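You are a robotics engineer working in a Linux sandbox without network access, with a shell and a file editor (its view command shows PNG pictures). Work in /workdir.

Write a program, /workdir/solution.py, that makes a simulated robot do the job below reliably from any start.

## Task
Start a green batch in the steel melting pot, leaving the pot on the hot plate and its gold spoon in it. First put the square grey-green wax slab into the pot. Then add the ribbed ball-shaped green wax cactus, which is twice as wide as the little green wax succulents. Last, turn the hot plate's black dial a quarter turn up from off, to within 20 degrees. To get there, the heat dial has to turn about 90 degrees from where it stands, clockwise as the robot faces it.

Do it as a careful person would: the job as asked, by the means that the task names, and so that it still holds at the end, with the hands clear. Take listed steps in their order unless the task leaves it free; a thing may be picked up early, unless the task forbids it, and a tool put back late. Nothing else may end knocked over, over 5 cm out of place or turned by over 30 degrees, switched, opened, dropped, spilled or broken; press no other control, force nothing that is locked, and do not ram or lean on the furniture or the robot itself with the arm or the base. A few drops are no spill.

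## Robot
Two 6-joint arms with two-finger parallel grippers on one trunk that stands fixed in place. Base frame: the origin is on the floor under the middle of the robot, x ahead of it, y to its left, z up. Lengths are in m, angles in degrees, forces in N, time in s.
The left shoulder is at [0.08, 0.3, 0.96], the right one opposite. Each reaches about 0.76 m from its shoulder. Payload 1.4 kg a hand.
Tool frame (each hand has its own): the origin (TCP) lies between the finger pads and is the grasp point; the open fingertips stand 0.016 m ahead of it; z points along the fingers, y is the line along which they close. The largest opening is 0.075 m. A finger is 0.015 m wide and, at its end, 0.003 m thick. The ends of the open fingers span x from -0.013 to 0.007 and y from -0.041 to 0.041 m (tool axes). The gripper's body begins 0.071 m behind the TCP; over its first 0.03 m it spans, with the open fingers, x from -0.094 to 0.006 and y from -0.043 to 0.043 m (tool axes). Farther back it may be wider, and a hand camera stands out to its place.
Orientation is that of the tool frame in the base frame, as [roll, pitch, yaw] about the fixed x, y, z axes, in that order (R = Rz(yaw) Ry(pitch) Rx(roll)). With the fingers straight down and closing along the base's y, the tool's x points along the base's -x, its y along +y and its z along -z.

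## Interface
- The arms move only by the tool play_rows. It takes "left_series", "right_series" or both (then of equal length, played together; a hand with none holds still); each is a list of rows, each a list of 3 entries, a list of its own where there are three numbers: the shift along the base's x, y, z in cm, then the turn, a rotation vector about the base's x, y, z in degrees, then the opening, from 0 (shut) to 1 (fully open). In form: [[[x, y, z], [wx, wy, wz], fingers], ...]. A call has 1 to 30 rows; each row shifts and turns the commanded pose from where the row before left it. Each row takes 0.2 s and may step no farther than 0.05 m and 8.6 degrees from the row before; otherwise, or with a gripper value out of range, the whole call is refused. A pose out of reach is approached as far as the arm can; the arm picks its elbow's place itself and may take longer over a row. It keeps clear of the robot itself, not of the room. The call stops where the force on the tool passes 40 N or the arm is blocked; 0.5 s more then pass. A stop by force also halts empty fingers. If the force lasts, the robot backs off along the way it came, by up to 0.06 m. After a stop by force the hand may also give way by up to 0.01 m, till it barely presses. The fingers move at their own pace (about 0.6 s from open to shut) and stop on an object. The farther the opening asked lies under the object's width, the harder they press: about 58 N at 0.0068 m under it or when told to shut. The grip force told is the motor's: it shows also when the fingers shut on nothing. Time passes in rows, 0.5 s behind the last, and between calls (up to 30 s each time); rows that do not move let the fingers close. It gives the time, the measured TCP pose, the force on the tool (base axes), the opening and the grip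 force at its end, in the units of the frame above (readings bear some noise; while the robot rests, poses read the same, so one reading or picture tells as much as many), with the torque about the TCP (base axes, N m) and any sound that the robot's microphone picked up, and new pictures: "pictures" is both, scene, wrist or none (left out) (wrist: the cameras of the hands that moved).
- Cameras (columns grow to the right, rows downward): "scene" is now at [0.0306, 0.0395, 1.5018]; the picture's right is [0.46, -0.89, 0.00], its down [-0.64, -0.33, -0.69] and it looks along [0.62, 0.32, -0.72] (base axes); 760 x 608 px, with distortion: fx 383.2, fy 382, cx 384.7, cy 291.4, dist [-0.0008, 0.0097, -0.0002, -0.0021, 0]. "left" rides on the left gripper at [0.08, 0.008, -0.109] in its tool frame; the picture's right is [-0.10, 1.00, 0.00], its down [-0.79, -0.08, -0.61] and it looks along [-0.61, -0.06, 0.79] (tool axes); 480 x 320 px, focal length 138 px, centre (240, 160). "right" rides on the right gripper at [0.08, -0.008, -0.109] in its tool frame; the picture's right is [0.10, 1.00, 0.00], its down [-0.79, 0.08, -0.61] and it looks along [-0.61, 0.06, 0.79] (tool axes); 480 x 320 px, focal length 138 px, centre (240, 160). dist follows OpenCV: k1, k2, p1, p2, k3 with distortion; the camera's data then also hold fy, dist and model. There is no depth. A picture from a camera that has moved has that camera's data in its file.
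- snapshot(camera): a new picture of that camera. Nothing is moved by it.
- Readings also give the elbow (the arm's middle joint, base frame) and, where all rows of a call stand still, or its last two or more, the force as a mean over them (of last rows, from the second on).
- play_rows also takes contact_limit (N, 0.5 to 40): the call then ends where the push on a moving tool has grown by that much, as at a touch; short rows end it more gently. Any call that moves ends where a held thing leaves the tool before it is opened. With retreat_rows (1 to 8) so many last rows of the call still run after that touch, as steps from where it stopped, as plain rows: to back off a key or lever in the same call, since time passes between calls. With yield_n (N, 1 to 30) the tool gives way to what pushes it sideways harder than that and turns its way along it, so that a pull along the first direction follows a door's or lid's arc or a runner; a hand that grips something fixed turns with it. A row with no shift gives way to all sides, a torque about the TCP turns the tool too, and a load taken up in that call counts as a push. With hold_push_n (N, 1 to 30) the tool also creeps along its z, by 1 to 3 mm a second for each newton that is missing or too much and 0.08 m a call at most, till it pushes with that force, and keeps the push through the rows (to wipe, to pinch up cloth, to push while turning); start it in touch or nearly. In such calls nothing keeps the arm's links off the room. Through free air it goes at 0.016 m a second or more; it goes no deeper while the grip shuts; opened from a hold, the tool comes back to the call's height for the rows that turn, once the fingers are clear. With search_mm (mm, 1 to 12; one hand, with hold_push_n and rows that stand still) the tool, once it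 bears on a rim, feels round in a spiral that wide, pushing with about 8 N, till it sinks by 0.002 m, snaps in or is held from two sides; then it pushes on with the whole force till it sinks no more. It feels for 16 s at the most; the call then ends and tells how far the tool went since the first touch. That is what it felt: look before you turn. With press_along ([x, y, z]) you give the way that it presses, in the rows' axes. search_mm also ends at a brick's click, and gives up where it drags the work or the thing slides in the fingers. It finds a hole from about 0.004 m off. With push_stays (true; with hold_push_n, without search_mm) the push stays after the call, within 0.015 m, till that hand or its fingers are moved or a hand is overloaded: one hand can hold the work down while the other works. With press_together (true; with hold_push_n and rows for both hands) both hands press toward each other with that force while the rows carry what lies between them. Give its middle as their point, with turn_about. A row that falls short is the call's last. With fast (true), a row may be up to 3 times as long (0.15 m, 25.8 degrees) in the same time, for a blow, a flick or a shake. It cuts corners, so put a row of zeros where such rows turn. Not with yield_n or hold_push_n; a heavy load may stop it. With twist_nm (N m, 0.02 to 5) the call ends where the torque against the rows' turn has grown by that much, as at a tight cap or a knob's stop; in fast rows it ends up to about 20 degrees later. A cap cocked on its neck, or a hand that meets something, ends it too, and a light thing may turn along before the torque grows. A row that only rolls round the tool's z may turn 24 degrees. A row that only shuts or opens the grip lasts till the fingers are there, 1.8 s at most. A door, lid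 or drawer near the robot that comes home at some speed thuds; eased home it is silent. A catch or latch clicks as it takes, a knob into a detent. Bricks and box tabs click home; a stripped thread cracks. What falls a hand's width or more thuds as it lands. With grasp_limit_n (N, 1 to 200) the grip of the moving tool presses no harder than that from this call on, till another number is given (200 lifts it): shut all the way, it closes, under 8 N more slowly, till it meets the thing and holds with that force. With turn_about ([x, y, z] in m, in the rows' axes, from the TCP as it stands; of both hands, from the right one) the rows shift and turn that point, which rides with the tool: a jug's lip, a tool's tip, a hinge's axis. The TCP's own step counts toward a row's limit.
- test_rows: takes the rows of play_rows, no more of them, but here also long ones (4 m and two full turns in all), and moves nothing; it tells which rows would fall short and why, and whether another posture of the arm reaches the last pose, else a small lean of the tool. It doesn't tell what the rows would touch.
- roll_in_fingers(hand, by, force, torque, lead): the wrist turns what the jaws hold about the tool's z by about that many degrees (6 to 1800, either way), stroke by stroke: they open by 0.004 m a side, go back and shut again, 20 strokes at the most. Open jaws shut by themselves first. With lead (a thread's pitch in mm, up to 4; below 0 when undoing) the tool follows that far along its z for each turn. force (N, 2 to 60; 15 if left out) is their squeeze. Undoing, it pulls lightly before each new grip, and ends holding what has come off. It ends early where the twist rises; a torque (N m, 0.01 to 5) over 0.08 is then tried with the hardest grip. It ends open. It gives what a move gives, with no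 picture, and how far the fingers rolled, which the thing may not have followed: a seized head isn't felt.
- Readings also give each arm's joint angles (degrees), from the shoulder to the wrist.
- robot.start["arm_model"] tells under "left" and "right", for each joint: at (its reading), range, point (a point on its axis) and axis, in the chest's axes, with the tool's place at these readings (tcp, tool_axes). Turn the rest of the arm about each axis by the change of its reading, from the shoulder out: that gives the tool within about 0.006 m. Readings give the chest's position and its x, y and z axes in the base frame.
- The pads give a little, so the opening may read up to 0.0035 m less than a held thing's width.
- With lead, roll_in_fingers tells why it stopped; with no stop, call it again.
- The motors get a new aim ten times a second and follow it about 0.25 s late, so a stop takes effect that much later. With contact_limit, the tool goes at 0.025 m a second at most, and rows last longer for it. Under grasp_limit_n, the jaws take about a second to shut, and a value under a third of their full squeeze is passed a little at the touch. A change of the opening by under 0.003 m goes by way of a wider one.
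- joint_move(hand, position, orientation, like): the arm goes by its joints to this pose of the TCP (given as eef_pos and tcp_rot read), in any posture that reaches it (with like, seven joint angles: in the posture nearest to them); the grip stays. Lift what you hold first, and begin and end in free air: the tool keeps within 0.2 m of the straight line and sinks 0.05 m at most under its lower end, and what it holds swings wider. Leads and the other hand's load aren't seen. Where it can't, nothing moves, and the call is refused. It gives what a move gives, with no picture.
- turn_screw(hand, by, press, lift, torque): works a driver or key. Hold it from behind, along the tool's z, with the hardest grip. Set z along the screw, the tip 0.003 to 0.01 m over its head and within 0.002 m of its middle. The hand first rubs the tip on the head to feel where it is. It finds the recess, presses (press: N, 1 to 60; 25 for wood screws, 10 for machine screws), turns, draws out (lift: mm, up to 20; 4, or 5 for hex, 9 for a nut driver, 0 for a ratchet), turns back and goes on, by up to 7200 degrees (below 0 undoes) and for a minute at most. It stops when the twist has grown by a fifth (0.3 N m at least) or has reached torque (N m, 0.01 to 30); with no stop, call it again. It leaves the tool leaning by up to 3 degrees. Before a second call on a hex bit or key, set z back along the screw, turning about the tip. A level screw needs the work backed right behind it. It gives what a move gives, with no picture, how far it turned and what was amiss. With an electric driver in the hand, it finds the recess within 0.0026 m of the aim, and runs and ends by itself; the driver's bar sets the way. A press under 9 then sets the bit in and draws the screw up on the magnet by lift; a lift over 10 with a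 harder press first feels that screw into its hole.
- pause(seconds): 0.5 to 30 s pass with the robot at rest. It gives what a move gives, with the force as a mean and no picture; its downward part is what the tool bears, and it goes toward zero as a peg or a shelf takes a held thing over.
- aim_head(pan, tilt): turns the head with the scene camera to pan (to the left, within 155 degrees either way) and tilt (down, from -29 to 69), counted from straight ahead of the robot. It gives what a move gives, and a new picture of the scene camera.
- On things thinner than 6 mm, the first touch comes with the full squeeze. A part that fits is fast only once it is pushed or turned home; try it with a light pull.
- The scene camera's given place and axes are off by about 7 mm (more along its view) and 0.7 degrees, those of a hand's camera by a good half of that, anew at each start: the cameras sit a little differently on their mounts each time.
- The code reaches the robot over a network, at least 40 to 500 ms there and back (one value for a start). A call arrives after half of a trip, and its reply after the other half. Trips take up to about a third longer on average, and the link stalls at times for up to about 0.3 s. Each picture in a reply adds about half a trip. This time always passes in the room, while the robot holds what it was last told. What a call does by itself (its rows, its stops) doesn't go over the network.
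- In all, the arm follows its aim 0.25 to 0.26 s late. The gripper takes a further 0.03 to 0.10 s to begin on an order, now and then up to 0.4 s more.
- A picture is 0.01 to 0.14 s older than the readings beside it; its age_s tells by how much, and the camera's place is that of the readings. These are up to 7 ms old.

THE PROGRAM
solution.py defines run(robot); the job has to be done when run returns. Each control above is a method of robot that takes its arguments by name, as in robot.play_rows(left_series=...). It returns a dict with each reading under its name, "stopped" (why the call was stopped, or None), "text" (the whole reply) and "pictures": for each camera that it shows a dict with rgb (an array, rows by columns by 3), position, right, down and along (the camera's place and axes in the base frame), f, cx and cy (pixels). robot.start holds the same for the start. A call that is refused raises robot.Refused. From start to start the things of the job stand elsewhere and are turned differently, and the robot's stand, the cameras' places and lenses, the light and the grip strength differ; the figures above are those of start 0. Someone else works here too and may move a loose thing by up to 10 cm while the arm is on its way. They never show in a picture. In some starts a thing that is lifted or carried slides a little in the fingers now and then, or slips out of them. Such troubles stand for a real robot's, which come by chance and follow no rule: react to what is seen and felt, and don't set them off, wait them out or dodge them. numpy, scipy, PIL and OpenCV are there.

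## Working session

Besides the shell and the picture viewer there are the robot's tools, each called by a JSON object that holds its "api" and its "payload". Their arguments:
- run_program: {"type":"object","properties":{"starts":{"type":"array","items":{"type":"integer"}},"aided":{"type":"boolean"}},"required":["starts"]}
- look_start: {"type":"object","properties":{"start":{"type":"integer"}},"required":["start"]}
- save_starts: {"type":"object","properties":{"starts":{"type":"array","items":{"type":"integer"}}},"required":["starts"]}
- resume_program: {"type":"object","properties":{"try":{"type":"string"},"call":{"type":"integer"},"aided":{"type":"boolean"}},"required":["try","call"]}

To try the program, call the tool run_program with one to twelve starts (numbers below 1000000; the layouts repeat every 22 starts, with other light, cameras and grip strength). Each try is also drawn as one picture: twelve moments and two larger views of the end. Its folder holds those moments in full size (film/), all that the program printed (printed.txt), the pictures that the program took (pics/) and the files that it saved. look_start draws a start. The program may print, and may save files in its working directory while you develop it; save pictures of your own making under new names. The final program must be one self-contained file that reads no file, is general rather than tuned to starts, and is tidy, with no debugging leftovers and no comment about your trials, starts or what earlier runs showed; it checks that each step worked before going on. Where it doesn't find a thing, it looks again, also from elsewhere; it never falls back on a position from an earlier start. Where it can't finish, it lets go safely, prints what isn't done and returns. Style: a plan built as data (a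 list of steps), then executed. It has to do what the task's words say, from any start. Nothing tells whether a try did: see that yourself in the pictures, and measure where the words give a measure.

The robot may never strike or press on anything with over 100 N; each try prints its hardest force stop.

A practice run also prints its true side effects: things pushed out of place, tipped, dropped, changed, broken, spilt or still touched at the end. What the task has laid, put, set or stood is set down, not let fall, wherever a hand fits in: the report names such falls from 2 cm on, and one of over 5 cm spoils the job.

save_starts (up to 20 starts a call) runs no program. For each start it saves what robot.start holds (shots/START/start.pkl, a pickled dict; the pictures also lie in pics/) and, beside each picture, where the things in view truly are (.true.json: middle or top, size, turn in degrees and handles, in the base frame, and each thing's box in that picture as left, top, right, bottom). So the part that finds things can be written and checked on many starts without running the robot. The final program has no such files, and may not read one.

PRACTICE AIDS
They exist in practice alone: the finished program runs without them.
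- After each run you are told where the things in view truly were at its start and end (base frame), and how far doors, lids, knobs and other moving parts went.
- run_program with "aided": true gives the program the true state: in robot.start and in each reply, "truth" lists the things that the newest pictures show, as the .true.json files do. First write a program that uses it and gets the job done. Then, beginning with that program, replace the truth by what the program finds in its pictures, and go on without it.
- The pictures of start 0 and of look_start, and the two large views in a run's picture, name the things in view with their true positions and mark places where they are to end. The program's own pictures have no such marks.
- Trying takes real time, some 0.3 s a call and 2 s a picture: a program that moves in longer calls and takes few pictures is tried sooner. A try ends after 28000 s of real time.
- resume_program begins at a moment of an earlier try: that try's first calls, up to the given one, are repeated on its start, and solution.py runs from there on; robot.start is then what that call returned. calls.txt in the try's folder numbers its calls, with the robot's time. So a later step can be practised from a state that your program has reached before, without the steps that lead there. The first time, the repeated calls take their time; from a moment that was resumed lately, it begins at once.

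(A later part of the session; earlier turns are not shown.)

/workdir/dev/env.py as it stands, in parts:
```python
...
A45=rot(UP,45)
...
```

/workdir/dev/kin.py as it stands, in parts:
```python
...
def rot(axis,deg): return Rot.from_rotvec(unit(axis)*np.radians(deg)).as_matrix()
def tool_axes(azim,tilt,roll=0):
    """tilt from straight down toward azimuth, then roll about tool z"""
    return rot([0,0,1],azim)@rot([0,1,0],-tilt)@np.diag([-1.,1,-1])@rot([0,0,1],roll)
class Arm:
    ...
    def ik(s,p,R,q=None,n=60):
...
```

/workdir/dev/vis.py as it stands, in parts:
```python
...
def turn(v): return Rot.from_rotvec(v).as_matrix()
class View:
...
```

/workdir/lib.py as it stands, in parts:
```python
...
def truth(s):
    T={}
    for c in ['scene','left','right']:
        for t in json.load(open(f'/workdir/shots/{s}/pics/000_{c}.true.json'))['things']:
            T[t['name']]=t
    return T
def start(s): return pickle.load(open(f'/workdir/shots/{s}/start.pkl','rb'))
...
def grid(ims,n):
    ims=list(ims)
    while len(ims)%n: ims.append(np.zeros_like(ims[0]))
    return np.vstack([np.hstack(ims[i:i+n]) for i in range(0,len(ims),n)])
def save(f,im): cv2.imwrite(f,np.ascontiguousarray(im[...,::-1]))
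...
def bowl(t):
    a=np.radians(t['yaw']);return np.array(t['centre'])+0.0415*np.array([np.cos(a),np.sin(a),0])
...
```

{"api": "run_program", "payload": {"starts": [4,14,17,19], "aided": true}}

```text
start 4: the program ran to its end; ended at 11 s after 5 calls; force stops 0; side effects: none; picture: runs/007_start4/film.png
truly, at the start (base frame, m): grey-green wax slab middle [0.384, 0.009, 0.759], turned -136.0 degrees; steel melting pot middle [0.684, 0.187, 0.849], turned -36.0 degrees; green wax cactus middle [0.44, 0.448, 0.764], turned -37.0 degrees; heat dial middle [0.645, 0.103, 0.778], turned to 0.0 degrees (shut 0.0, open 252.0); pink heart mould middle [0.371, 0.384, 0.756], turned -42.0 degrees; rose-shaped wax succulent middle [0.508, 0.342, 0.759], turned -45.0 degrees; sage wax heart middle [0.546, 0.359, 0.803], turned 144.0 degrees; ochre wax heart middle [0.472, 0.399, 0.754], turned 155.0 degrees; tulip glass of lime hearts middle [0.513, 0.387, 0.777], turned 6.0 degrees; pointed wax succulent middle [0.531, 0.321, 0.758], turned -45.0 degrees; sage wax heart middle [0.557, 0.352, 0.801], turned -144.0 degrees; flat daisy mould middle [0.519, 0.221, 0.755], turned -32.0 degrees; tulip glass of sage hearts middle [0.556, 0.362, 0.777], turned -11.0 degrees; orange daisy glass candle middle [0.499, 0.436, 0.771], turned -45.0 degrees; plump-leaved wax succulent middle [0.562, 0.31, 0.757], turned -45.0 degrees; bead-leaved wax succulent middle [0.586, 0.294, 0.757], turned -45.0 degrees
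truly, at the end (base frame, m): grey-green wax slab middle [0.384, 0.009, 0.759], turned -136.0 degrees; steel melting pot middle [0.684, 0.187, 0.849], turned -36.0 degrees; green wax cactus middle [0.44, 0.448, 0.764], turned -37.0 degrees; heat dial middle [0.645, 0.103, 0.778], turned to 0.0 degrees (shut 0.0, open 252.0); white tissue middle [0.586, -0.203, 0.794], its own corners [[0.549, -0.227, 0.772], [0.582, -0.244, 0.779], [0.629, -0.181, 0.784], [0.599, -0.171, 0.763]], 47% lying open; vanilla oil bottle cap middle [0.318, 0.757, 1.055], turned -135.0 degrees; gloves box middle [0.555, -0.457, 0.752], turned -34.0 degrees; steel weighing dish middle [0.407, 0.704, 1.01], turned -45.0 degrees; vanilla oil bottle middle [0.318, 0.757, 1.018], turned -135.0 degrees; seven-cup succulent mould middle [0.229, 0.494, 0.836], turned -35.0 degrees; power strip middle [0.654, -0.266, 0.767], turned -62.0 degrees; blue silicone tub middle [0.306, 0.582, 0.838], turned -45.0 degrees; dye chips box middle [0.596, -0.495, 0.791], turned -56.0 degrees; cotton wicks box middle [0.649, -0.274, 0.737], turned -37.0 degrees; tool case lid middle [0.282, 0.529, 0.815], turned to -0.0 degrees (shut 0.0, open 100.0); hot plate plug middle [0.675, -0.241, 0.794], turned -62.0 degrees
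truly, parts that move: heat dial turns from 0 (shut) to 252 (open) degrees: 0 at the start, 0 to 0 on the way, 0 at the end; tool case lid turns from 0 (shut) to 100 (open) degrees: -0 at the start, -0 to -0 on the way, -0 at the end

start 14: the program ran to its end; ended at 10 s after 5 calls; force stops 0; side effects: none; picture: runs/007_start14/film.png
truly, at the start (base frame, m): grey-green wax slab middle [0.378, 0.103, 0.759], turned 60.0 degrees; steel melting pot middle [0.621, 0.236, 0.849], turned 27.0 degrees; green wax cactus middle [0.405, 0.483, 0.764], turned -37.0 degrees; heat dial middle [0.61, 0.138, 0.778], turned to 0.0 degrees (shut 0.0, open 252.0); lime wax heart middle [0.466, 0.419, 0.81], turned -156.0 degrees; lime wax heart middle [0.479, 0.415, 0.803], turned 122.0 degrees; flat daisy mould middle [0.484, 0.256, 0.755], turned -32.0 degrees; rose-shaped wax succulent middle [0.473, 0.378, 0.759], turned -45.0 degrees; pointed wax succulent middle [0.495, 0.356, 0.758], turned -45.0 degrees; lime wax heart middle [0.478, 0.435, 0.808], turned 72.0 degrees; tulip glass of lime hearts middle [0.478, 0.423, 0.777], turned 6.0 degrees; pink heart mould middle [0.336, 0.419, 0.756], turned -42.0 degrees; plump-leaved wax succulent middle [0.526, 0.346, 0.757], turned -45.0 degrees; ochre wax heart middle [0.437, 0.435, 0.754], turned 155.0 degrees; tulip glass of sage hearts middle [0.521, 0.397, 0.777], turned -11.0 degrees; bead-leaved wax succulent middle [0.55, 0.33, 0.757], turned -45.0 degrees
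truly, at the end (base frame, m): grey-green wax slab middle [0.378, 0.103, 0.759], turned 60.0 degrees; steel melting pot middle [0.621, 0.236, 0.849], turned 27.0 degrees; green wax cactus middle [0.405, 0.483, 0.764], turned -37.0 degrees; heat dial middle [0.61, 0.138, 0.778], turned to 0.0 degrees (shut 0.0, open 252.0); gloves box middle [0.52, -0.422, 0.752], turned -34.0 degrees; white tissue middle [0.551, -0.167, 0.794], its own corners [[0.514, -0.192, 0.772], [0.547, -0.209, 0.779], [0.594, -0.146, 0.784], [0.564, -0.136, 0.763]], 47% lying open; dye chips box middle [0.561, -0.459, 0.791], turned -56.0 degrees; power strip middle [0.619, -0.23, 0.767], turned -62.0 degrees; cotton wicks box middle [0.614, -0.239, 0.737], turned -37.0 degrees; hot plate plug middle [0.64, -0.205, 0.794], turned -62.0 degrees; vanilla oil bottle cap middle [0.283, 0.792, 1.055], turned -135.0 degrees; steel weighing dish middle [0.371, 0.739, 1.01], turned -45.0 degrees; scrap of wrapping film middle [0.616, -0.15, 0.763], turned -38.0 degrees; seven-cup succulent mould middle [0.194, 0.529, 0.836], turned -35.0 degrees; vanilla oil bottle middle [0.283, 0.792, 1.018], turned -135.0 degrees; blue silicone tub middle [0.271, 0.617, 0.838], turned -45.0 degrees
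truly, parts that move: heat dial turns from 0 (shut) to 252 (open) degrees: 0 at the start, 0 to 0 on the way, 0 at the end

start 17: the program ran to its end; ended at 9 s after 5 calls; force stops 0; side effects: none; picture: runs/007_start17/film.png
truly, at the start (base frame, m): grey-green wax slab middle [0.381, 0.185, 0.759], turned 169.0 degrees; steel melting pot middle [0.667, 0.345, 0.849], turned -1.0 degrees; green wax cactus middle [0.44, 0.589, 0.764], turned -37.0 degrees; heat dial middle [0.645, 0.244, 0.778], turned to 0.0 degrees (shut 0.0, open 252.0); flat daisy mould middle [0.519, 0.362, 0.755], turned -32.0 degrees; small flower mould middle [0.543, 0.284, 0.756], turned -20.0 degrees; gloves box middle [0.555, -0.316, 0.752], turned -34.0 degrees; dye chips box middle [0.596, -0.353, 0.791], turned -56.0 degrees; cactus mould middle [0.584, 0.247, 0.769], turned -45.0 degrees; pointed wax succulent middle [0.531, 0.462, 0.758], turned -45.0 degrees; rose-shaped wax succulent middle [0.508, 0.484, 0.759], turned -45.0 degrees; lime wax heart middle [0.501, 0.526, 0.81], turned -156.0 degrees; plump-leaved wax succulent middle [0.562, 0.452, 0.757], turned -45.0 degrees; sage wax heart middle [0.546, 0.501, 0.803], turned 144.0 degrees; lime wax heart middle [0.514, 0.521, 0.803], turned 122.0 degrees; sage wax heart middle [0.557, 0.494, 0.801], turned -144.0 degrees
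truly, at the end (base frame, m): grey-green wax slab middle [0.381, 0.185, 0.759], turned 169.0 degrees; steel melting pot middle [0.667, 0.345, 0.849], turned -1.0 degrees; green wax cactus middle [0.44, 0.589, 0.764], turned -37.0 degrees; heat dial middle [0.645, 0.244, 0.778], turned to 0.0 degrees (shut 0.0, open 252.0); gloves box middle [0.555, -0.316, 0.752], turned -34.0 degrees; dye chips box middle [0.596, -0.353, 0.791], turned -56.0 degrees; white tissue middle [0.586, -0.061, 0.794], its own corners [[0.549, -0.086, 0.772], [0.582, -0.103, 0.779], [0.629, -0.04, 0.784], [0.599, -0.03, 0.763]], 47% lying open; seven-cup succulent mould middle [0.229, 0.635, 0.836], turned -35.0 degrees; power strip middle [0.654, -0.124, 0.767], turned -62.0 degrees; cotton wicks box middle [0.649, -0.133, 0.737], turned -37.0 degrees; hot plate plug middle [0.675, -0.099, 0.794], turned -62.0 degrees; tool case lid middle [0.282, 0.67, 0.815], turned to -0.0 degrees (shut 0.0, open 100.0); red pen cap middle [0.536, -0.272, 0.538], turned 120.0 degrees; blue silicone tub middle [0.306, 0.723, 0.838], turned -45.0 degrees; red power switch middle [0.709, -0.095, 0.785], turned to 11.0 degrees (shut -11.0, open 11.0); vanilla oil bottle cap middle [0.318, 0.898, 1.055], turned -135.0 degrees
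truly, parts that move: heat dial turns from 0 (shut) to 252 (open) degrees: 0 at the start, 0 to 0 on the way, 0 at the end; tool case lid turns from 0 (shut) to 100 (open) degrees: -0 at the start, -0 to -0 on the way, -0 at the end; red power switch turns from -11 (shut) to 11 (open) degrees: 11 at the start, 11 to 11 on the way, 11 at the end

start 19: the program ran to its end; ended at 10 s after 5 calls; force stops 0; side effects: none; picture: runs/007_start19/film.png
truly, at the start (base frame, m): grey-green wax slab middle [0.334, 0.233, 0.759], turned -50.0 degrees; steel melting pot middle [0.681, 0.329, 0.849], turned -51.0 degrees; green wax cactus middle [0.44, 0.589, 0.764], turned -37.0 degrees; heat dial middle [0.645, 0.244, 0.778], turned to 0.0 degrees (shut 0.0, open 252.0); flat daisy mould middle [0.519, 0.362, 0.755], turned -32.0 degrees; small flower mould middle [0.543, 0.284, 0.756], turned -20.0 degrees; gloves box middle [0.555, -0.316, 0.752], turned -34.0 degrees; dye chips box middle [0.596, -0.353, 0.791], turned -56.0 degrees; cactus mould middle [0.584, 0.247, 0.769], turned -45.0 degrees; pointed wax succulent middle [0.531, 0.462, 0.758], turned -45.0 degrees; rose-shaped wax succulent middle [0.508, 0.484, 0.759], turned -45.0 degrees; plump-leaved wax succulent middle [0.562, 0.452, 0.757], turned -45.0 degrees; lime wax heart middle [0.501, 0.526, 0.81], turned -156.0 degrees; sage wax heart middle [0.546, 0.501, 0.803], turned 144.0 degrees; lime wax heart middle [0.514, 0.521, 0.803], turned 122.0 degrees; pink heart mould middle [0.371, 0.525, 0.756], turned -42.0 degrees
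truly, at the end (base frame, m): grey-green wax slab middle [0.334, 0.233, 0.759], turned -50.0 degrees; steel melting pot middle [0.681, 0.329, 0.849], turned -51.0 degrees; green wax cactus middle [0.44, 0.589, 0.764], turned -37.0 degrees; heat dial middle [0.645, 0.244, 0.778], turned to 0.0 degrees (shut 0.0, open 252.0); gloves box middle [0.555, -0.316, 0.752], turned -34.0 degrees; dye chips box middle [0.596, -0.353, 0.791], turned -56.0 degrees; seven-cup succulent mould middle [0.229, 0.635, 0.836], turned -35.0 degrees; white tissue middle [0.586, -0.061, 0.794], its own corners [[0.549, -0.086, 0.772], [0.582, -0.103, 0.779], [0.629, -0.04, 0.784], [0.599, -0.03, 0.763]], 47% lying open; power strip middle [0.654, -0.124, 0.767], turned -62.0 degrees; cotton wicks box middle [0.649, -0.133, 0.737], turned -37.0 degrees; tool case lid middle [0.282, 0.67, 0.815], turned to -0.0 degrees (shut 0.0, open 100.0); hot plate plug middle [0.675, -0.099, 0.794], turned -62.0 degrees; blue silicone tub middle [0.306, 0.723, 0.838], turned -45.0 degrees; white tool case middle [0.281, 0.67, 0.778], turned -45.0 degrees; pink heart mould middle [0.371, 0.525, 0.756], turned -42.0 degrees; steel weighing dish middle [0.407, 0.845, 1.01], turned -45.0 degrees
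truly, parts that move: heat dial turns from 0 (shut) to 252 (open) degrees: 0 at the start, 0 to 0 on the way, 0 at the end; tool case lid turns from 0 (shut) to 100 (open) degrees: -0 at the start, -0 to -0 on the way, -0 at the end
```

```bash
cd /workdir; python3 - <<'E'
exec(open('dev/env.py').read())
ims=[];CO=[]
for s in [4,14,17,19]:
    L=pickle.load(open(f'runs/007_start{s}/log.pkl','rb'))
    for i in (1,2):
        o=L[i];v=View(o['pictures']['left']);g=cv2.GaussianBlur(v.rgb[...,0].astype(np.float32),(0,0),.5)
        G=cv2.resize(g,None,fx=4,fy=4,interpolation=cv2.INTER_CUBIC);th=(np.median(g[150:200,20:100])+np.median(g[280:310,220:260]))/2
        m=(G<th).astype(np.uint8);m[:400]=0
        n,lab=cv2.connectedComponents(m);m=(lab==lab[1200,960]).astype(np.uint8)
        c=max(cv2.findContours(m,cv2.RETR_EXTERNAL,cv2.CHAIN_APPROX_NONE)[0],key=len)[:,0];c=(c+.5)/4-.5
        CO.append((s,i,c,o['left_finger_gap']))
        if s in (4,17): ims.append(cv2.resize(v.rgb[100:300,110:380],None,fx=3,fy=3,interpolation=cv2.INTER_CUBIC))
pickle.dump(CO,open('/tmp/co.pkl','wb'))
for i in (1,2):
    im=np.full((600,810,3),255,np.uint8)
    for (s,j,c,gap),col in zip([x for x in CO if x[1]==i],[(255,0,0),(0,160,0),(0,0,255),(0,0,0)]):
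        cv2.polylines(im,[((c-[110,100])*3).astype(np.int32)],True,col,1);print(s,gap)
    ims.append(im)
save('/tmp/a.png',grid(ims,2))
E
```

```text
4 0.0751
14 0.0749
17 0.0749
19 0.075
4 0.0
14 0.0
17 0.0
19 0.0
```

View /tmp/a.png

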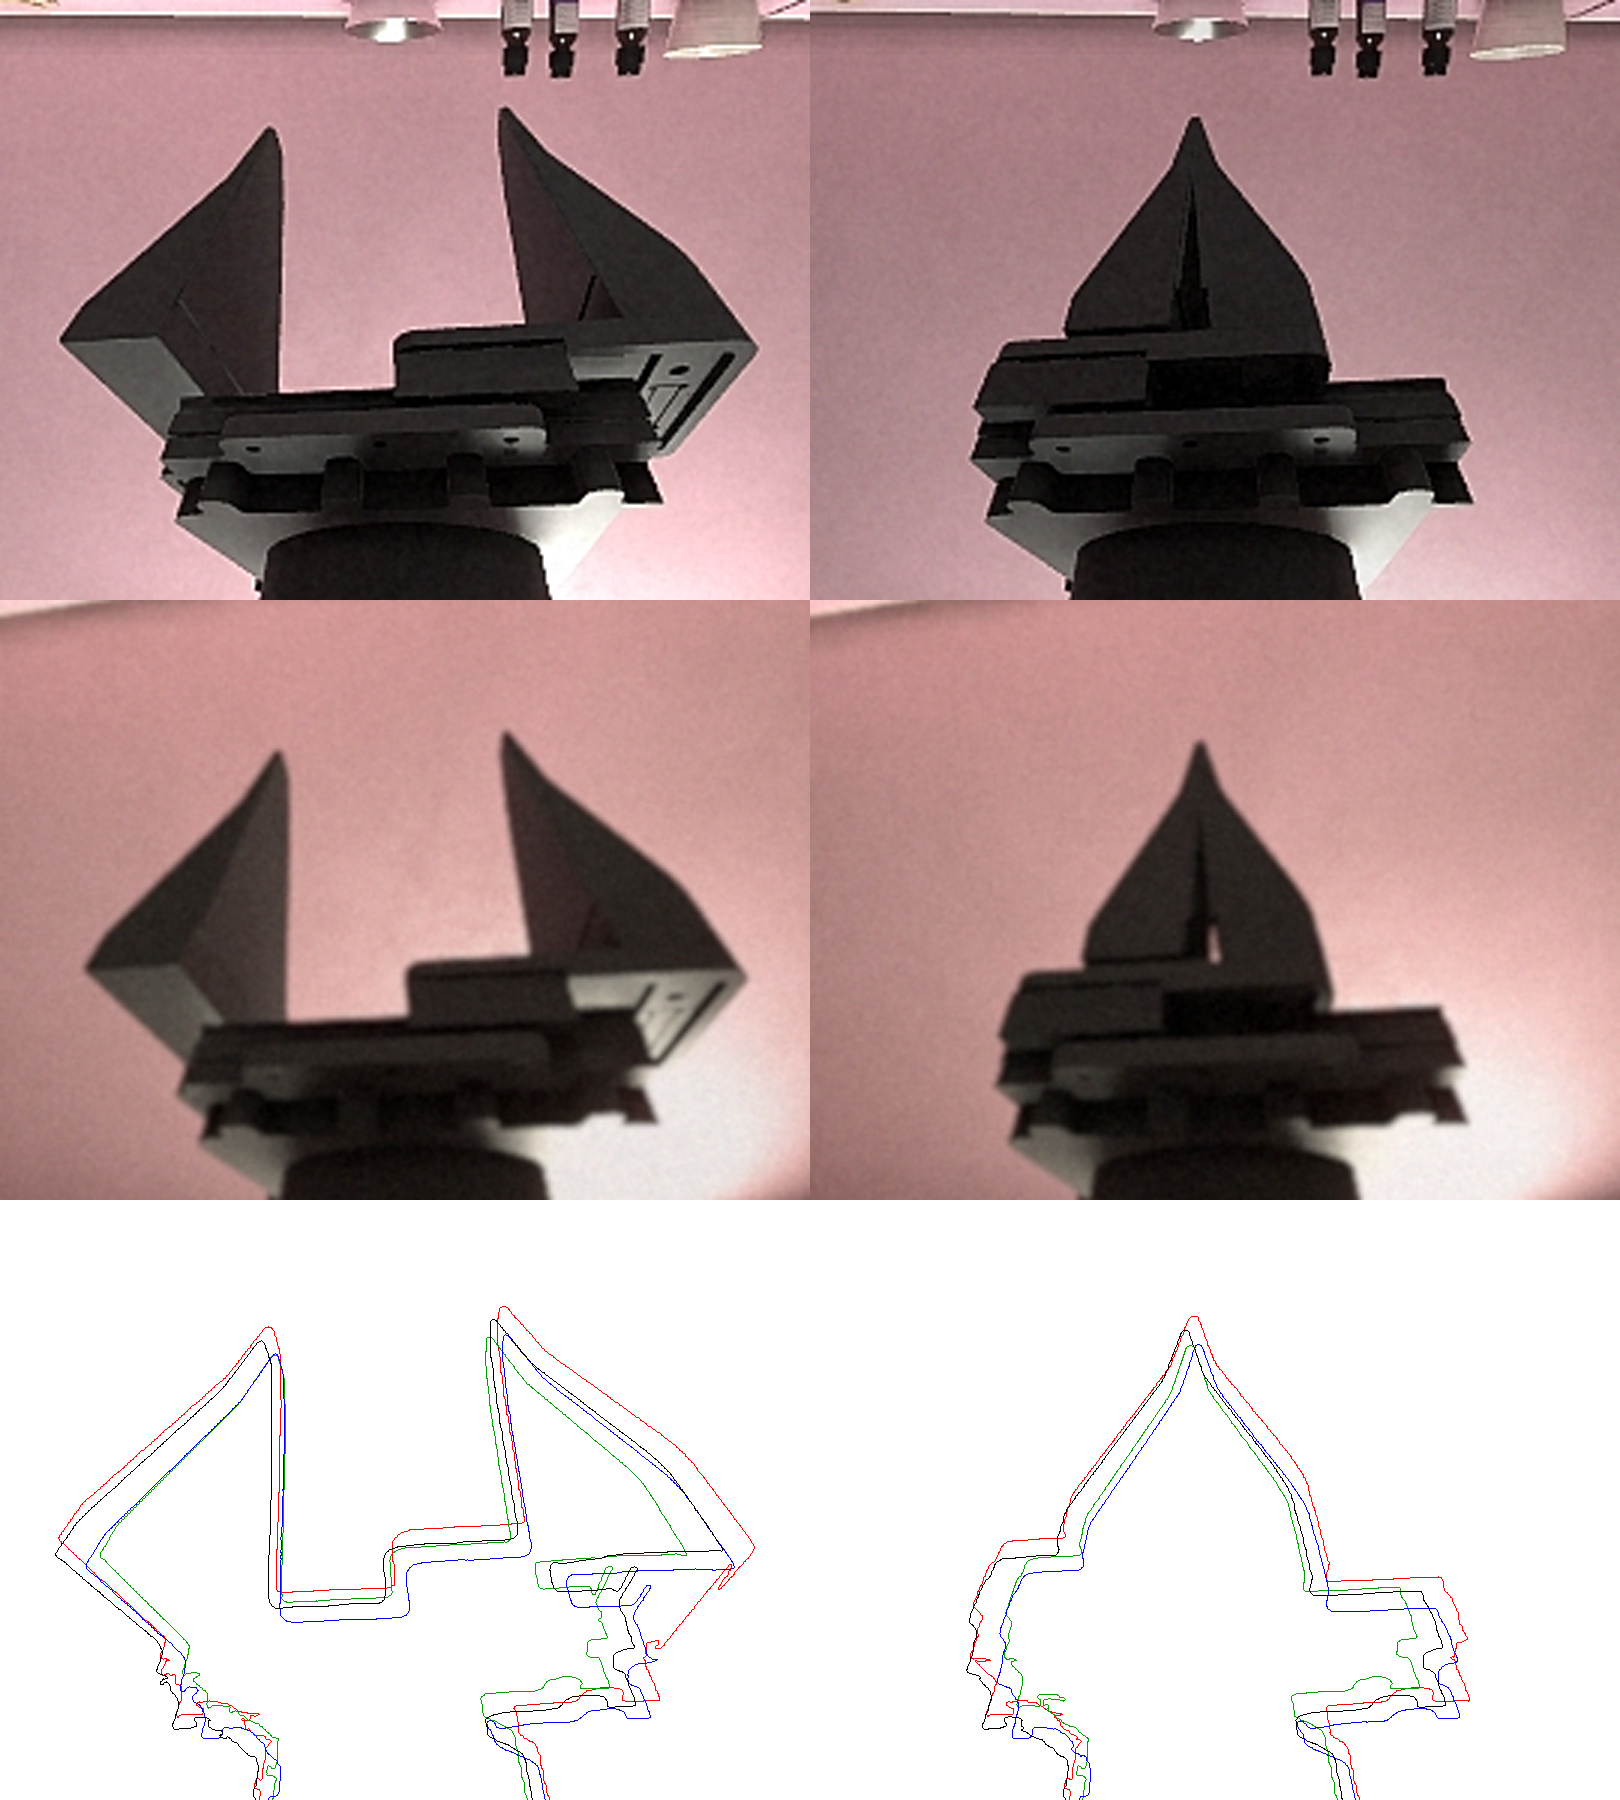

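```bash
cd /workdir; cat > dev/t3.py <<'E'
exec(open('dev/env.py').read())
CO=pickle.load(open('/tmp/co.pkl','rb'))
R0=Rot.from_matrix(np.array([[-.0975,.9952,0],[-.786,-.077,-.613],[-.61,-.06,.79]]).T).as_matrix();c0=np.array([.08,.008,-.109])
def pr(X,m):
    c=(X-c0-m[:3])@(turn(m[3:])@R0);return c[:,:2]/c[:,2:]*137.5+[239.5,159.5]
def model(k,gap,sg):
    z1,t1,z2,t2,z3,t3,x3,xa,ya,xt,t0=k;g=gap/2
    xs=lambda z:.007+(x3-.007)*(.016-z)/(.016-z3)
    P=np.array([[xs(z3),g+t3,z3],[xs(z2),g+t2,z2],[xs(z1),g+t1,z1],[.007,g+t0,.016],[.007,g,.016],[xt,g,.016],[xa,g+ya,-.03]]);P[:,1]*=sg;return P
def dist(c,P):
    a,b=P[:-1],P[1:];d=b-a;t=np.clip(((c[:,None]-a)*d).sum(-1)/(d*d).sum(-1),0,1);e=c[:,None]-a-t[...,None]*d
    return np.linalg.norm(e,axis=-1).min(1)
D=[]
for s,i,c,gap in CO:
    top=c[:,1].min();c=c[c[:,1]<top+(62 if i==1 else 58)][::3];D.append(([4,14,17,19].index(s),c,.075 if i==1 else 0))
def res(x):
    k=x[:11];r=[]
    for j,c,gap in D:
        m=x[11+6*j:17+6*j];r.append(np.minimum(*[dist(c,pr(model(k,gap,sg)[:None if gap else 5],m)) for sg in(1,-1)])/.4/3)
    M=x[11:].reshape(4,6);r+=[(M[:,:3]/.005).ravel(),(M[:,3:]/.007).ravel(),(k-k0)/.004]
    return np.concatenate(r)
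k0=np.array([0,.006,-.04,.027,-.06,.029,.009,-.05,.001,-.003,.002])
x=np.r_[k0,np.zeros(24)]
for fs in (10,3,1): f=least_squares(res,x,loss='soft_l1',f_scale=fs,x_scale=.003);x=f.x
print('z1,t1,z2,t2,z3,t3,x3,xa,ya,xt,t0',x[:11]);M=x[11:].reshape(4,6);print(M[:,:3]*1000,np.degrees(M[:,3:]));print(np.sqrt(np.mean(f.fun[:-35]**2))*1.2)
im=np.full((600,810*2,3),255,np.uint8)
for n,(j,c,gap) in enumerate(D[:2]):
    for p in c: cv2.circle(im,tuple(((p-[110-270*n,100])*3).astype(int)),1,(255,0,0))
    for sg in (1,-1): cv2.polylines(im,[((pr(model(x[:11],gap,sg),M[j])-[110-270*n,100])*3).astype(np.int32)],False,(0,0,255))
save('/tmp/a.png',im[:420])
E
python3 dev/t3.py
```

```text
z1,t1,z2,t2,z3,t3,x3,xa,ya,xt,t0 [-0.0099  0.0057 -0.0476  0.0217 -0.0602  0.0224  0.0071 -0.0476  0.0021 -0.0054  0.0009]
[[-7.0906  0.1239  6.4536]
 [ 6.6096  1.5658  2.2695]
 [-0.4567 -1.1716 10.8466]
 [-4.1885  2.2875  9.1338]] [[ 0.0599 -0.1898 -0.0891]
 [-0.3421 -0.0355 -0.2791]
 [-0.062   0.3954 -0.133 ]
 [-0.3586 -0.0037 -0.0159]]
0.2837578749738732
```

View /tmp/a.png

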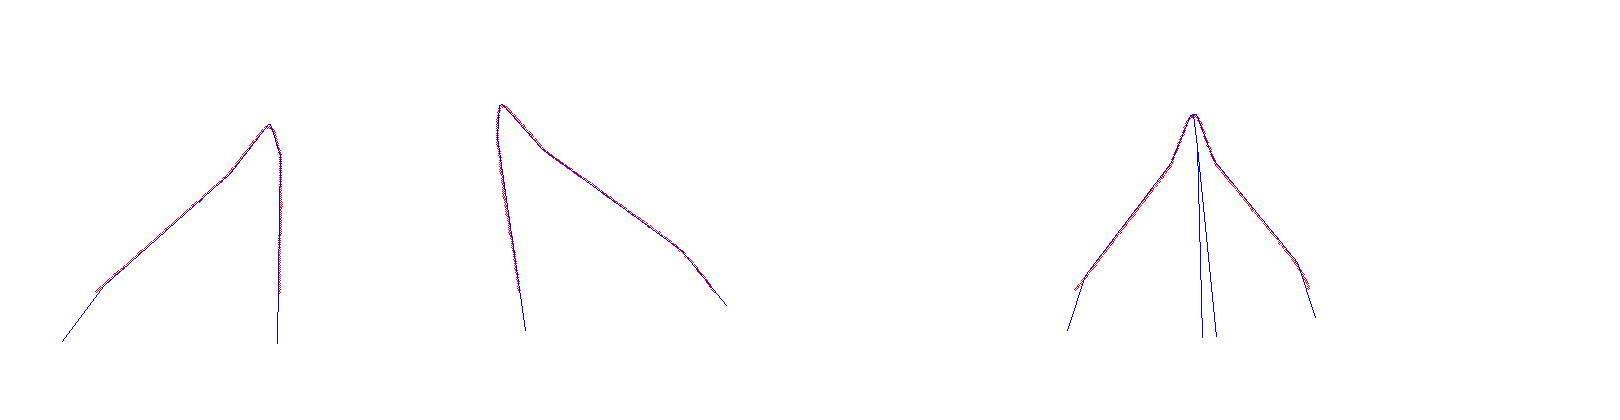

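```bash
cd /workdir; cat > dev/geo.py <<'E'
def hand_points(gap):
    P=[]
    for z in [.016,.011,.005,-.002,-.01,-.018,-.026,-.034,-.041,-.0476,-.054,-.066]:
        t=np.interp(z,[-.0476,-.01,.016],[.0225,.006,.0025]);xb=np.interp(z,[-.053,-.045,-.03,.016],[-.094,-.068,-.0476,-.006])
        for x in np.linspace(xb,.007,2+int((.007-xb)/.012)):
            for s in (1,-1): P+=[[x,s*(gap/2+t),z]]
        for x in (xb,.007):
            for s in (1,-1): P+=[[x,s*gap/2,z]]
    nf=len(P)
    for z in (-.064,-.09):
        for y in np.linspace(-.045,.045,8): P+=[[.008,y,z],[-.094,y,z]]
        for x in np.linspace(-.094,.008,8)[1:-1]: P+=[[x,.045,z],[x,-.045,z]]
    for z in (-.11,-.14,-.17,-.2):
        for a in np.arange(8)*np.pi/4: P+=[[-.044+.031*np.cos(a),.031*np.sin(a),z]]
    for x in np.arange(-.01,.08,.008): P+=[[x,.014,-.12],[x,.002,-.12],[x,.008,-.131]]
    for x,z in [(.075,-.122),(.09,-.108),(.108,-.126),(.092,-.141)]:
        for y in (-.007,.008,.023): P+=[[x,y,z]]
    return np.array(P),nf
def seg(P,a,b):
    a=np.array(a);d=np.array(b)-a;t=np.clip((P-a)@d/(d@d),0,1);return np.linalg.norm(P-a-t[...,None]*d,axis=-1)
def box(P,lo,hi):
    q=np.maximum(np.array(lo)-P,P-np.array(hi));return np.linalg.norm(np.maximum(q,0),axis=-1)+np.minimum(q.max(-1),0)
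def cyl(P,c,r,top):
    a=np.hypot(P[...,0]-c[0],P[...,1]-c[1])-r;b=P[...,2]-top
    return np.hypot(np.maximum(a,0),np.maximum(b,0))+np.minimum(np.maximum(a,b),0)
E
cat > dev/t4.py <<'E'
exec(open('dev/env.py').read());exec(open('dev/geo.py').read())
H,nf=hand_points(.032+.012)
def clear(P,pot,yaw):
    h=-np.array([np.cos(yaw),np.sin(yaw),0]);c=np.r_[pot[:2],.877]
    d={'t':P[:,2]-.75,'h':np.maximum(-(P[:,0]+.002-(P[:,2]-.757)*.2),box(P,[-.003,-.035,.7],[.14,.095,.805])),
     'm':cyl(P,[-.051,.045],.0305-.01,.788-.01)-.01+.002*0,'p':np.minimum(cyl(P,pot,.062,.882),seg(P,c,c+.16*h)-.018),'w':box(P,[-.06,-.12,.7],[0,-.055,.785])}
    k=min(d,key=lambda k:d[k].min());return d[k].min(),k
for s in [0,3,6,2,4,1,14,17,20]:
    T=truth(s);piv=np.array(T['heat dial']['pivot']);arm=Arm(start(s),'left');o=piv*[1,1,0]
    pot=A45.T@(bowl(T['steel melting pot'])-o);yaw=np.radians(T['steel melting pot']['yaw']-45)
    print('start',s,piv,pot); print('psi  ',' '.join(f'{p:5d}' for p in range(-30,61,10)))
    for th in (25,35,45,55):
        row=[];q=np.array([30,60,50,50,130,70.])
        for psi in range(60,-31,-10):
            Rl=rot([1,0,0],-psi)@tool_axes(0,90-th);pl=np.array([-.010,0,.778])-Rl@[.001,0,.010]
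            c,k=clear(H@Rl.T+pl,pot,yaw);q2,e=arm.ik(A45@pl+o,A45@Rl,q)
            ok=e<3e-4 and q2[2]>22 and q2[3]<85
            if ok:q=q2
            row.append(f"{c*1000:3.0f}{k}{'*' if ok else ' '}")
        print('th',th,' '.join(row[::-1]))
E
python3 dev/t4.py
```

```text
start 0 [0.722 0.109 0.778] [0.0771 0.0285 0.849 ]
psi     -30   -20   -10     0    10    20    30    40    50    60
th 25 -10t  -12t  -12t  -11t  -15t  -17t  -19m* -23m* -25m* -27m*
th 35   1h    2h    3h   -1m   -4m  -10m  -14m* -19m* -26m* -25m*
th 45   1h    1h    2h    3m   -1m   -6m  -11m* -16m* -22m* -27m*
th 55   0h   -2p   -5p   -5p   -5p   -8p   -8m* -13m* -19m* -19m*
start 3 [0.687 0.074 0.778] [0.0771 0.0285 0.849 ]
psi     -30   -20   -10     0    10    20    30    40    50    60
th 25 -10t  -12t  -12t  -11t  -15t  -17t* -19m* -23m* -25m* -27m*
th 35   1h    2h    3h   -1m   -4m  -10m* -14m* -19m* -26m* -25m*
th 45   1h    1h    2h    3m   -1m   -6m  -11m* -16m* -22m* -27m*
th 55   0h   -2p   -5p   -5p   -5p   -8p   -8m* -13m* -19m* -19m*
start 6 [0.687 0.145 0.778] [0.0771 0.0285 0.849 ]
psi     -30   -20   -10     0    10    20    30    40    50    60
th 25 -10t  -12t  -12t  -11t  -15t* -17t* -19m* -23m* -25m* -27m*
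th 35   1h    2h    3h   -1m   -4m* -10m* -14m* -19m* -26m* -25m*
th 45   1h    1h    2h    3m   -1m   -6m* -11m* -16m* -22m* -27m*
th 55   0h   -2p   -5p   -5p   -5p   -8p*  -8m* -13m* -19m* -19m*
start 2 [0.652 0.109 0.778] [0.0771 0.0285 0.849 ]
psi     -30   -20   -10     0    10    20    30    40    50    60
th 25 -10t  -12t  -12t  -11t  -15t* -17t* -19m* -23m* -25m* -27m*
th 35   1h    2h    3h   -1m   -4m* -10m* -14m* -19m* -26m* -25m*
th 45   1h    1h    2h    3m   -1m*  -6m* -11m* -16m* -22m* -27m*
th 55   0h   -2p   -5p   -5p   -5p   -8p*  -8m* -13m* -19m* -19m*
start 4 [0.652 0.109 0.778] [ 0.0843 -0.0085  0.849 ]
psi     -30   -20   -10     0    10    20    30    40    50    60
th 25 -10t  -12t  -12t  -11t  -15t* -17t* -19m* -23m* -25m* -27m*
th 35   1h    2h    3h   -1m   -4m* -10m* -14m* -19m* -26m* -25m*
th 45   1h    1h    2h    3m   -1m*  -6m* -11m* -16m* -22m* -27m*
th 55  -0p    1h   -0p    3h    2m   -2m*  -8m* -13m* -19m* -19m*
start 1 [0.616 0.145 0.778] [0.0771 0.0285 0.849 ]
psi     -30   -20   -10     0    10    20    30    40    50    60
th 25 -10t  -12t  -12t* -11t* -15t* -17t* -19m* -23m* -25m* -27m*
th 35   1h    2h    3h*  -1m*  -4m* -10m* -14m* -19m* -26m* -25m*
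th 45   1h    1h    2h    3m*  -1m*  -6m* -11m* -16m* -22m* -27m*
th 55   0h   -2p   -5p   -5p*  -5p*  -8p*  -8m* -13m* -19m* -19m*
start 14 [0.616 0.145 0.778] [0.1074 0.048  0.849 ]
psi     -30   -20   -10     0    10    20    30    40    50    60
th 25 -10t  -12t  -12t* -11t* -15t* -17t* -19m* -23m* -25m* -27m*
th 35   1h    2h    3h*  -1m*  -4m* -13p* -16p* -19m* -26m* -25m*
th 45   1h    1h    2h    3m*  -3p* -17p* -12p* -16m* -22m* -27m*
th 55   0h    1h    2h    3h*  -8p* -14p*  -9p* -13m* -19m* -19m*
start 17 [0.652 0.251 0.778] [0.1059 0.026  0.849 ]
psi     -30   -20   -10     0    10    20    30    40    50    60
th 25 -10t* -12t* -12t* -11t* -15t* -17t* -19m* -23m* -25m* -27m*
th 35   1h    2h    3h*  -1m*  -4m* -10m* -14m* -19m* -26m* -25m*
th 45   1h    1h    2h*   3m*  -1m*  -6m* -11m* -16m* -22m* -27m*
th 55   0h    1h    2h    3h*   2m*  -2m*  -8m* -13m* -19m* -19m*
start 20 [0.652 0.18  0.778] [0.0771 0.0285 0.849 ]
psi     -30   -20   -10     0    10    20    30    40    50    60
th 25 -10t  -12t  -12t* -11t* -15t* -17t* -19m* -23m* -25m* -27m*
th 35   1h    2h    3h   -1m*  -4m* -10m* -14m* -19m* -26m* -25m*
th 45   1h    1h    2h    3m*  -1m*  -6m* -11m* -16m* -22m* -27m*
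th 55   0h   -2p   -5p   -5p   -5p*  -8p*  -8m* -13m* -19m* -19m*
```

```bash
cd /workdir; cat > dev/t5.py <<'E'
exec(open('dev/env.py').read());exec(open('dev/geo.py').read())
H,nf=hand_points(0)
def clear(P,pot,yaw):
    h=-np.array([np.cos(yaw),np.sin(yaw),0]);c=np.r_[pot[:2],.877]
    d={'t':P[:,2]-.762,'h':np.maximum(-(P[:,0]+.002-(P[:,2]-.757)*.2),box(P,[-.003,-.035,.7],[.14,.095,.805]))+.006*(np.arange(len(P))<40),
     'm':cyl(P,[-.051,.045],.0305-.01,.788-.01)-.01,'p':np.minimum(cyl(P,pot,.062,.882),seg(P,c,c+.16*h)-.018),'w':box(P,[-.06,-.12,.7],[0,-.055,.785])}
    k=min(d,key=lambda k:d[k].min());return d[k].min(),k
for s in [0,3,4,1,14,16,17]:
    T=truth(s);piv=np.array(T['heat dial']['pivot']);arm=Arm(start(s),'left');o=piv*[1,1,0]
    pot=A45.T@(bowl(T['steel melting pot'])-o);yaw=np.radians(T['steel melting pot']['yaw']-45)
    print('start',s,piv,pot); print('gamma',' '.join(f'{p:8d}' for p in range(10,71,10)))
    for al in (25,30,35,40,45,55):
        row=[];n=np.array([0,-np.sin(np.radians(al)),np.cos(np.radians(al))]);t=np.cross([1,0,0],n)
        for ga in range(10,71,10):
            z=np.cos(np.radians(ga))*t+np.sin(np.radians(ga))*np.array([1,0,0]);Rl=np.stack([-n,np.cross(z,-n),z],1);cs=[];ok=True
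            for Lx,lift in [(.002,.01),(.002,0),(.017,0)]:
                tip=np.array([-.008,0,.778])+(.016+lift)*n+Lx*t;pl=tip-Rl@[.007,0,.016]
                cs.append(clear(H@Rl.T+pl,pot,yaw));q2,e=arm.ik(A45@pl+o,A45@Rl,[20,60,50,20,90,0]);ok&=e<3e-4 and q2[2]>22 and q2[3]<85
            c,k=min(cs);row.append(f"{c*1000:3.0f}{k}{'*' if ok else ' '}{q2[2]:3.0f}")
        print('al',al,' '.join(row))
E
python3 dev/t5.py
```

```text
start 0 [0.722 0.109 0.778] [0.0771 0.0285 0.849 ]
gamma       10       20       30       40       50       60       70
al 25 -10t* 57 -13t* 63 -18t* 64 -24t* 61 -32t* 54 -41t* 40 -50t  24
al 30  -7p* 49  -1t* 56  -6t* 57 -14t* 55 -23t* 48 -34t* 30 -45t  30
al 35  -7p* 36   8p* 46   5t* 49  -4t* 47 -14t* 38 -26t  14 -39t   9
al 40  -7p  19   8p* 30  14h* 37   7t* 35  -5t  18 -18t   2 -33t   3
al 45  -7p  10   8p   4  14h  16  14t  18   5t  27 -10t  22 -26t   2
al 55  -7p  10   8p  10  10t  10  10t  10  10t  22   7t  22 -12t  25
start 3 [0.687 0.074 0.778] [0.0771 0.0285 0.849 ]
gamma       10       20       30       40       50       60       70
al 25 -10t* 70 -13t* 73 -18t* 73 -24t* 69 -32t* 62 -41t* 50 -50t  22
al 30  -7p* 63  -1t* 67  -6t* 67 -14t* 64 -23t* 57 -34t* 43 -45t  20
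al 35  -7p* 55   8p* 60   5t* 61  -4t* 57 -14t* 49 -26t* 33 -39t  22
al 40  -7p* 43   8p* 50  14h* 52   7t* 48  -5t* 39 -18t  14 -33t  11
al 45  -7p  14   8p* 35  14h* 39  14t* 35   5t  17 -10t   4 -26t   6
al 55  -7p  10   8p  10  10t  10  10t  22  10t  22   7t  29 -12t   2
start 4 [0.652 0.109 0.778] [ 0.0843 -0.0085  0.849 ]
gamma       10       20       30       40       50       60       70
al 25 -10t* 88 -13t* 91 -18t* 91 -24t* 89 -32t* 84 -41t* 76 -50t* 64
al 30   3t* 83  -1t* 86  -6t* 87 -14t* 85 -23t* 80 -34t* 72 -45t* 60
al 35   4p* 77  12t* 81   5t* 82  -4t* 80 -14t* 75 -26t* 67 -39t* 56
al 40   2p* 70  14h* 75  14h* 76   7t* 75  -5t* 70 -18t* 62 -33t* 50
al 45   0p* 61  14h* 67  14h* 69  14t* 68   5t* 64 -10t* 56 -26t* 44
al 55  -0p* 33  11t* 45  10t* 50  10t* 51  10t* 47   7t* 39 -12t  14
start 1 [0.616 0.145 0.778] [0.0771 0.0285 0.849 ]
gamma       10       20       30       40       50       60       70
al 25 -10t*103 -13t*106 -18t*106 -24t*105 -32t*101 -41t* 94 -50t* 86
al 30  -7p* 98  -1t*102  -6t*103 -14t*101 -23t* 98 -34t* 91 -45t* 83
al 35  -7p* 94   8p* 98   5t* 99  -4t* 98 -14t* 94 -26t* 88 -39t* 80
al 40  -7p* 88   8p* 92  14h* 94   7t* 93  -5t* 90 -18t* 84 -33t* 77
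al 45  -7p* 82   8p* 87  14h* 89  14t* 88   5t* 85 -10t* 80 -26t* 73
al 55  -7p* 66   8p* 72  10t* 76  10t* 76  10t* 75   7t* 71 -12t* 64
start 14 [0.616 0.145 0.778] [0.1074 0.048  0.849 ]
gamma       10       20       30       40       50       60       70
al 25 -16p*103 -14p*106 -18t*106 -24t*105 -32t*101 -41t* 94 -50t* 86
al 30 -15p* 99 -15p*102  -6t*103 -14t*101 -23t* 98 -34t* 91 -45t* 83
al 35 -17p* 94 -13p* 98  -0p* 99  -4t* 98 -14t* 94 -26t* 88 -39t* 80
al 40 -16p* 88 -12p* 92   2p* 94   7t* 93  -5t* 90 -18t* 84 -33t* 76
al 45 -16p* 82 -12p* 87   4p* 89  13p* 88   5t* 85 -10t* 80 -26t* 73
al 55 -15p* 66 -12p* 72   6p* 76  10t* 77  10t* 75   7t* 71 -12t* 64
start 16 [0.616 0.145 0.778] [0.1038 0.0198 0.849 ]
gamma       10       20       30       40       50       60       70
al 25 -10t*103 -13t*106 -18t*107 -24t*105 -32t*101 -41t* 94 -50t* 86
al 30   3t* 99  -1t*102  -6t*103 -14t*102 -23t* 98 -34t* 92 -45t* 83
al 35   9h* 94  12t* 98   5t* 99  -4t* 98 -14t* 94 -26t* 88 -39t* 80
al 40  10h* 88  14h* 93  14h* 94   7t* 93  -5t* 90 -18t* 85 -33t* 77
al 45  10h* 82  14h* 87  14h* 89  14t* 88   5t* 86 -10t* 80 -26t* 73
al 55  -3p* 66  11t* 73  10t* 76  10t* 77  10t* 75   7t* 71 -12t* 64
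start 17 [0.652 0.251 0.778] [0.1059 0.026  0.849 ]
gamma       10       20       30       40       50       60       70
al 25 -10t* 94 -13t*100 -18t*103 -24t*104 -32t*102 -41t* 98 -50t* 91
al 30   3t* 90  -1t* 96  -6t*100 -14t*101 -23t*100 -34t* 96 -45t* 89
al 35   9h* 85  12t* 92   5t* 96  -4t* 98 -14t* 97 -26t* 93 -39t* 87
al 40  10h* 80  14h* 87  14h* 92   7t* 94  -5t* 93 -18t* 90 -33t* 84
al 45  10h* 73  14h* 82  14h* 87  14t* 90   5t* 89 -10t* 87 -26t* 81
al 55  -9p* 57  11t* 68  10t* 76  10t* 80  10t* 81   7t* 79 -12t* 75
```

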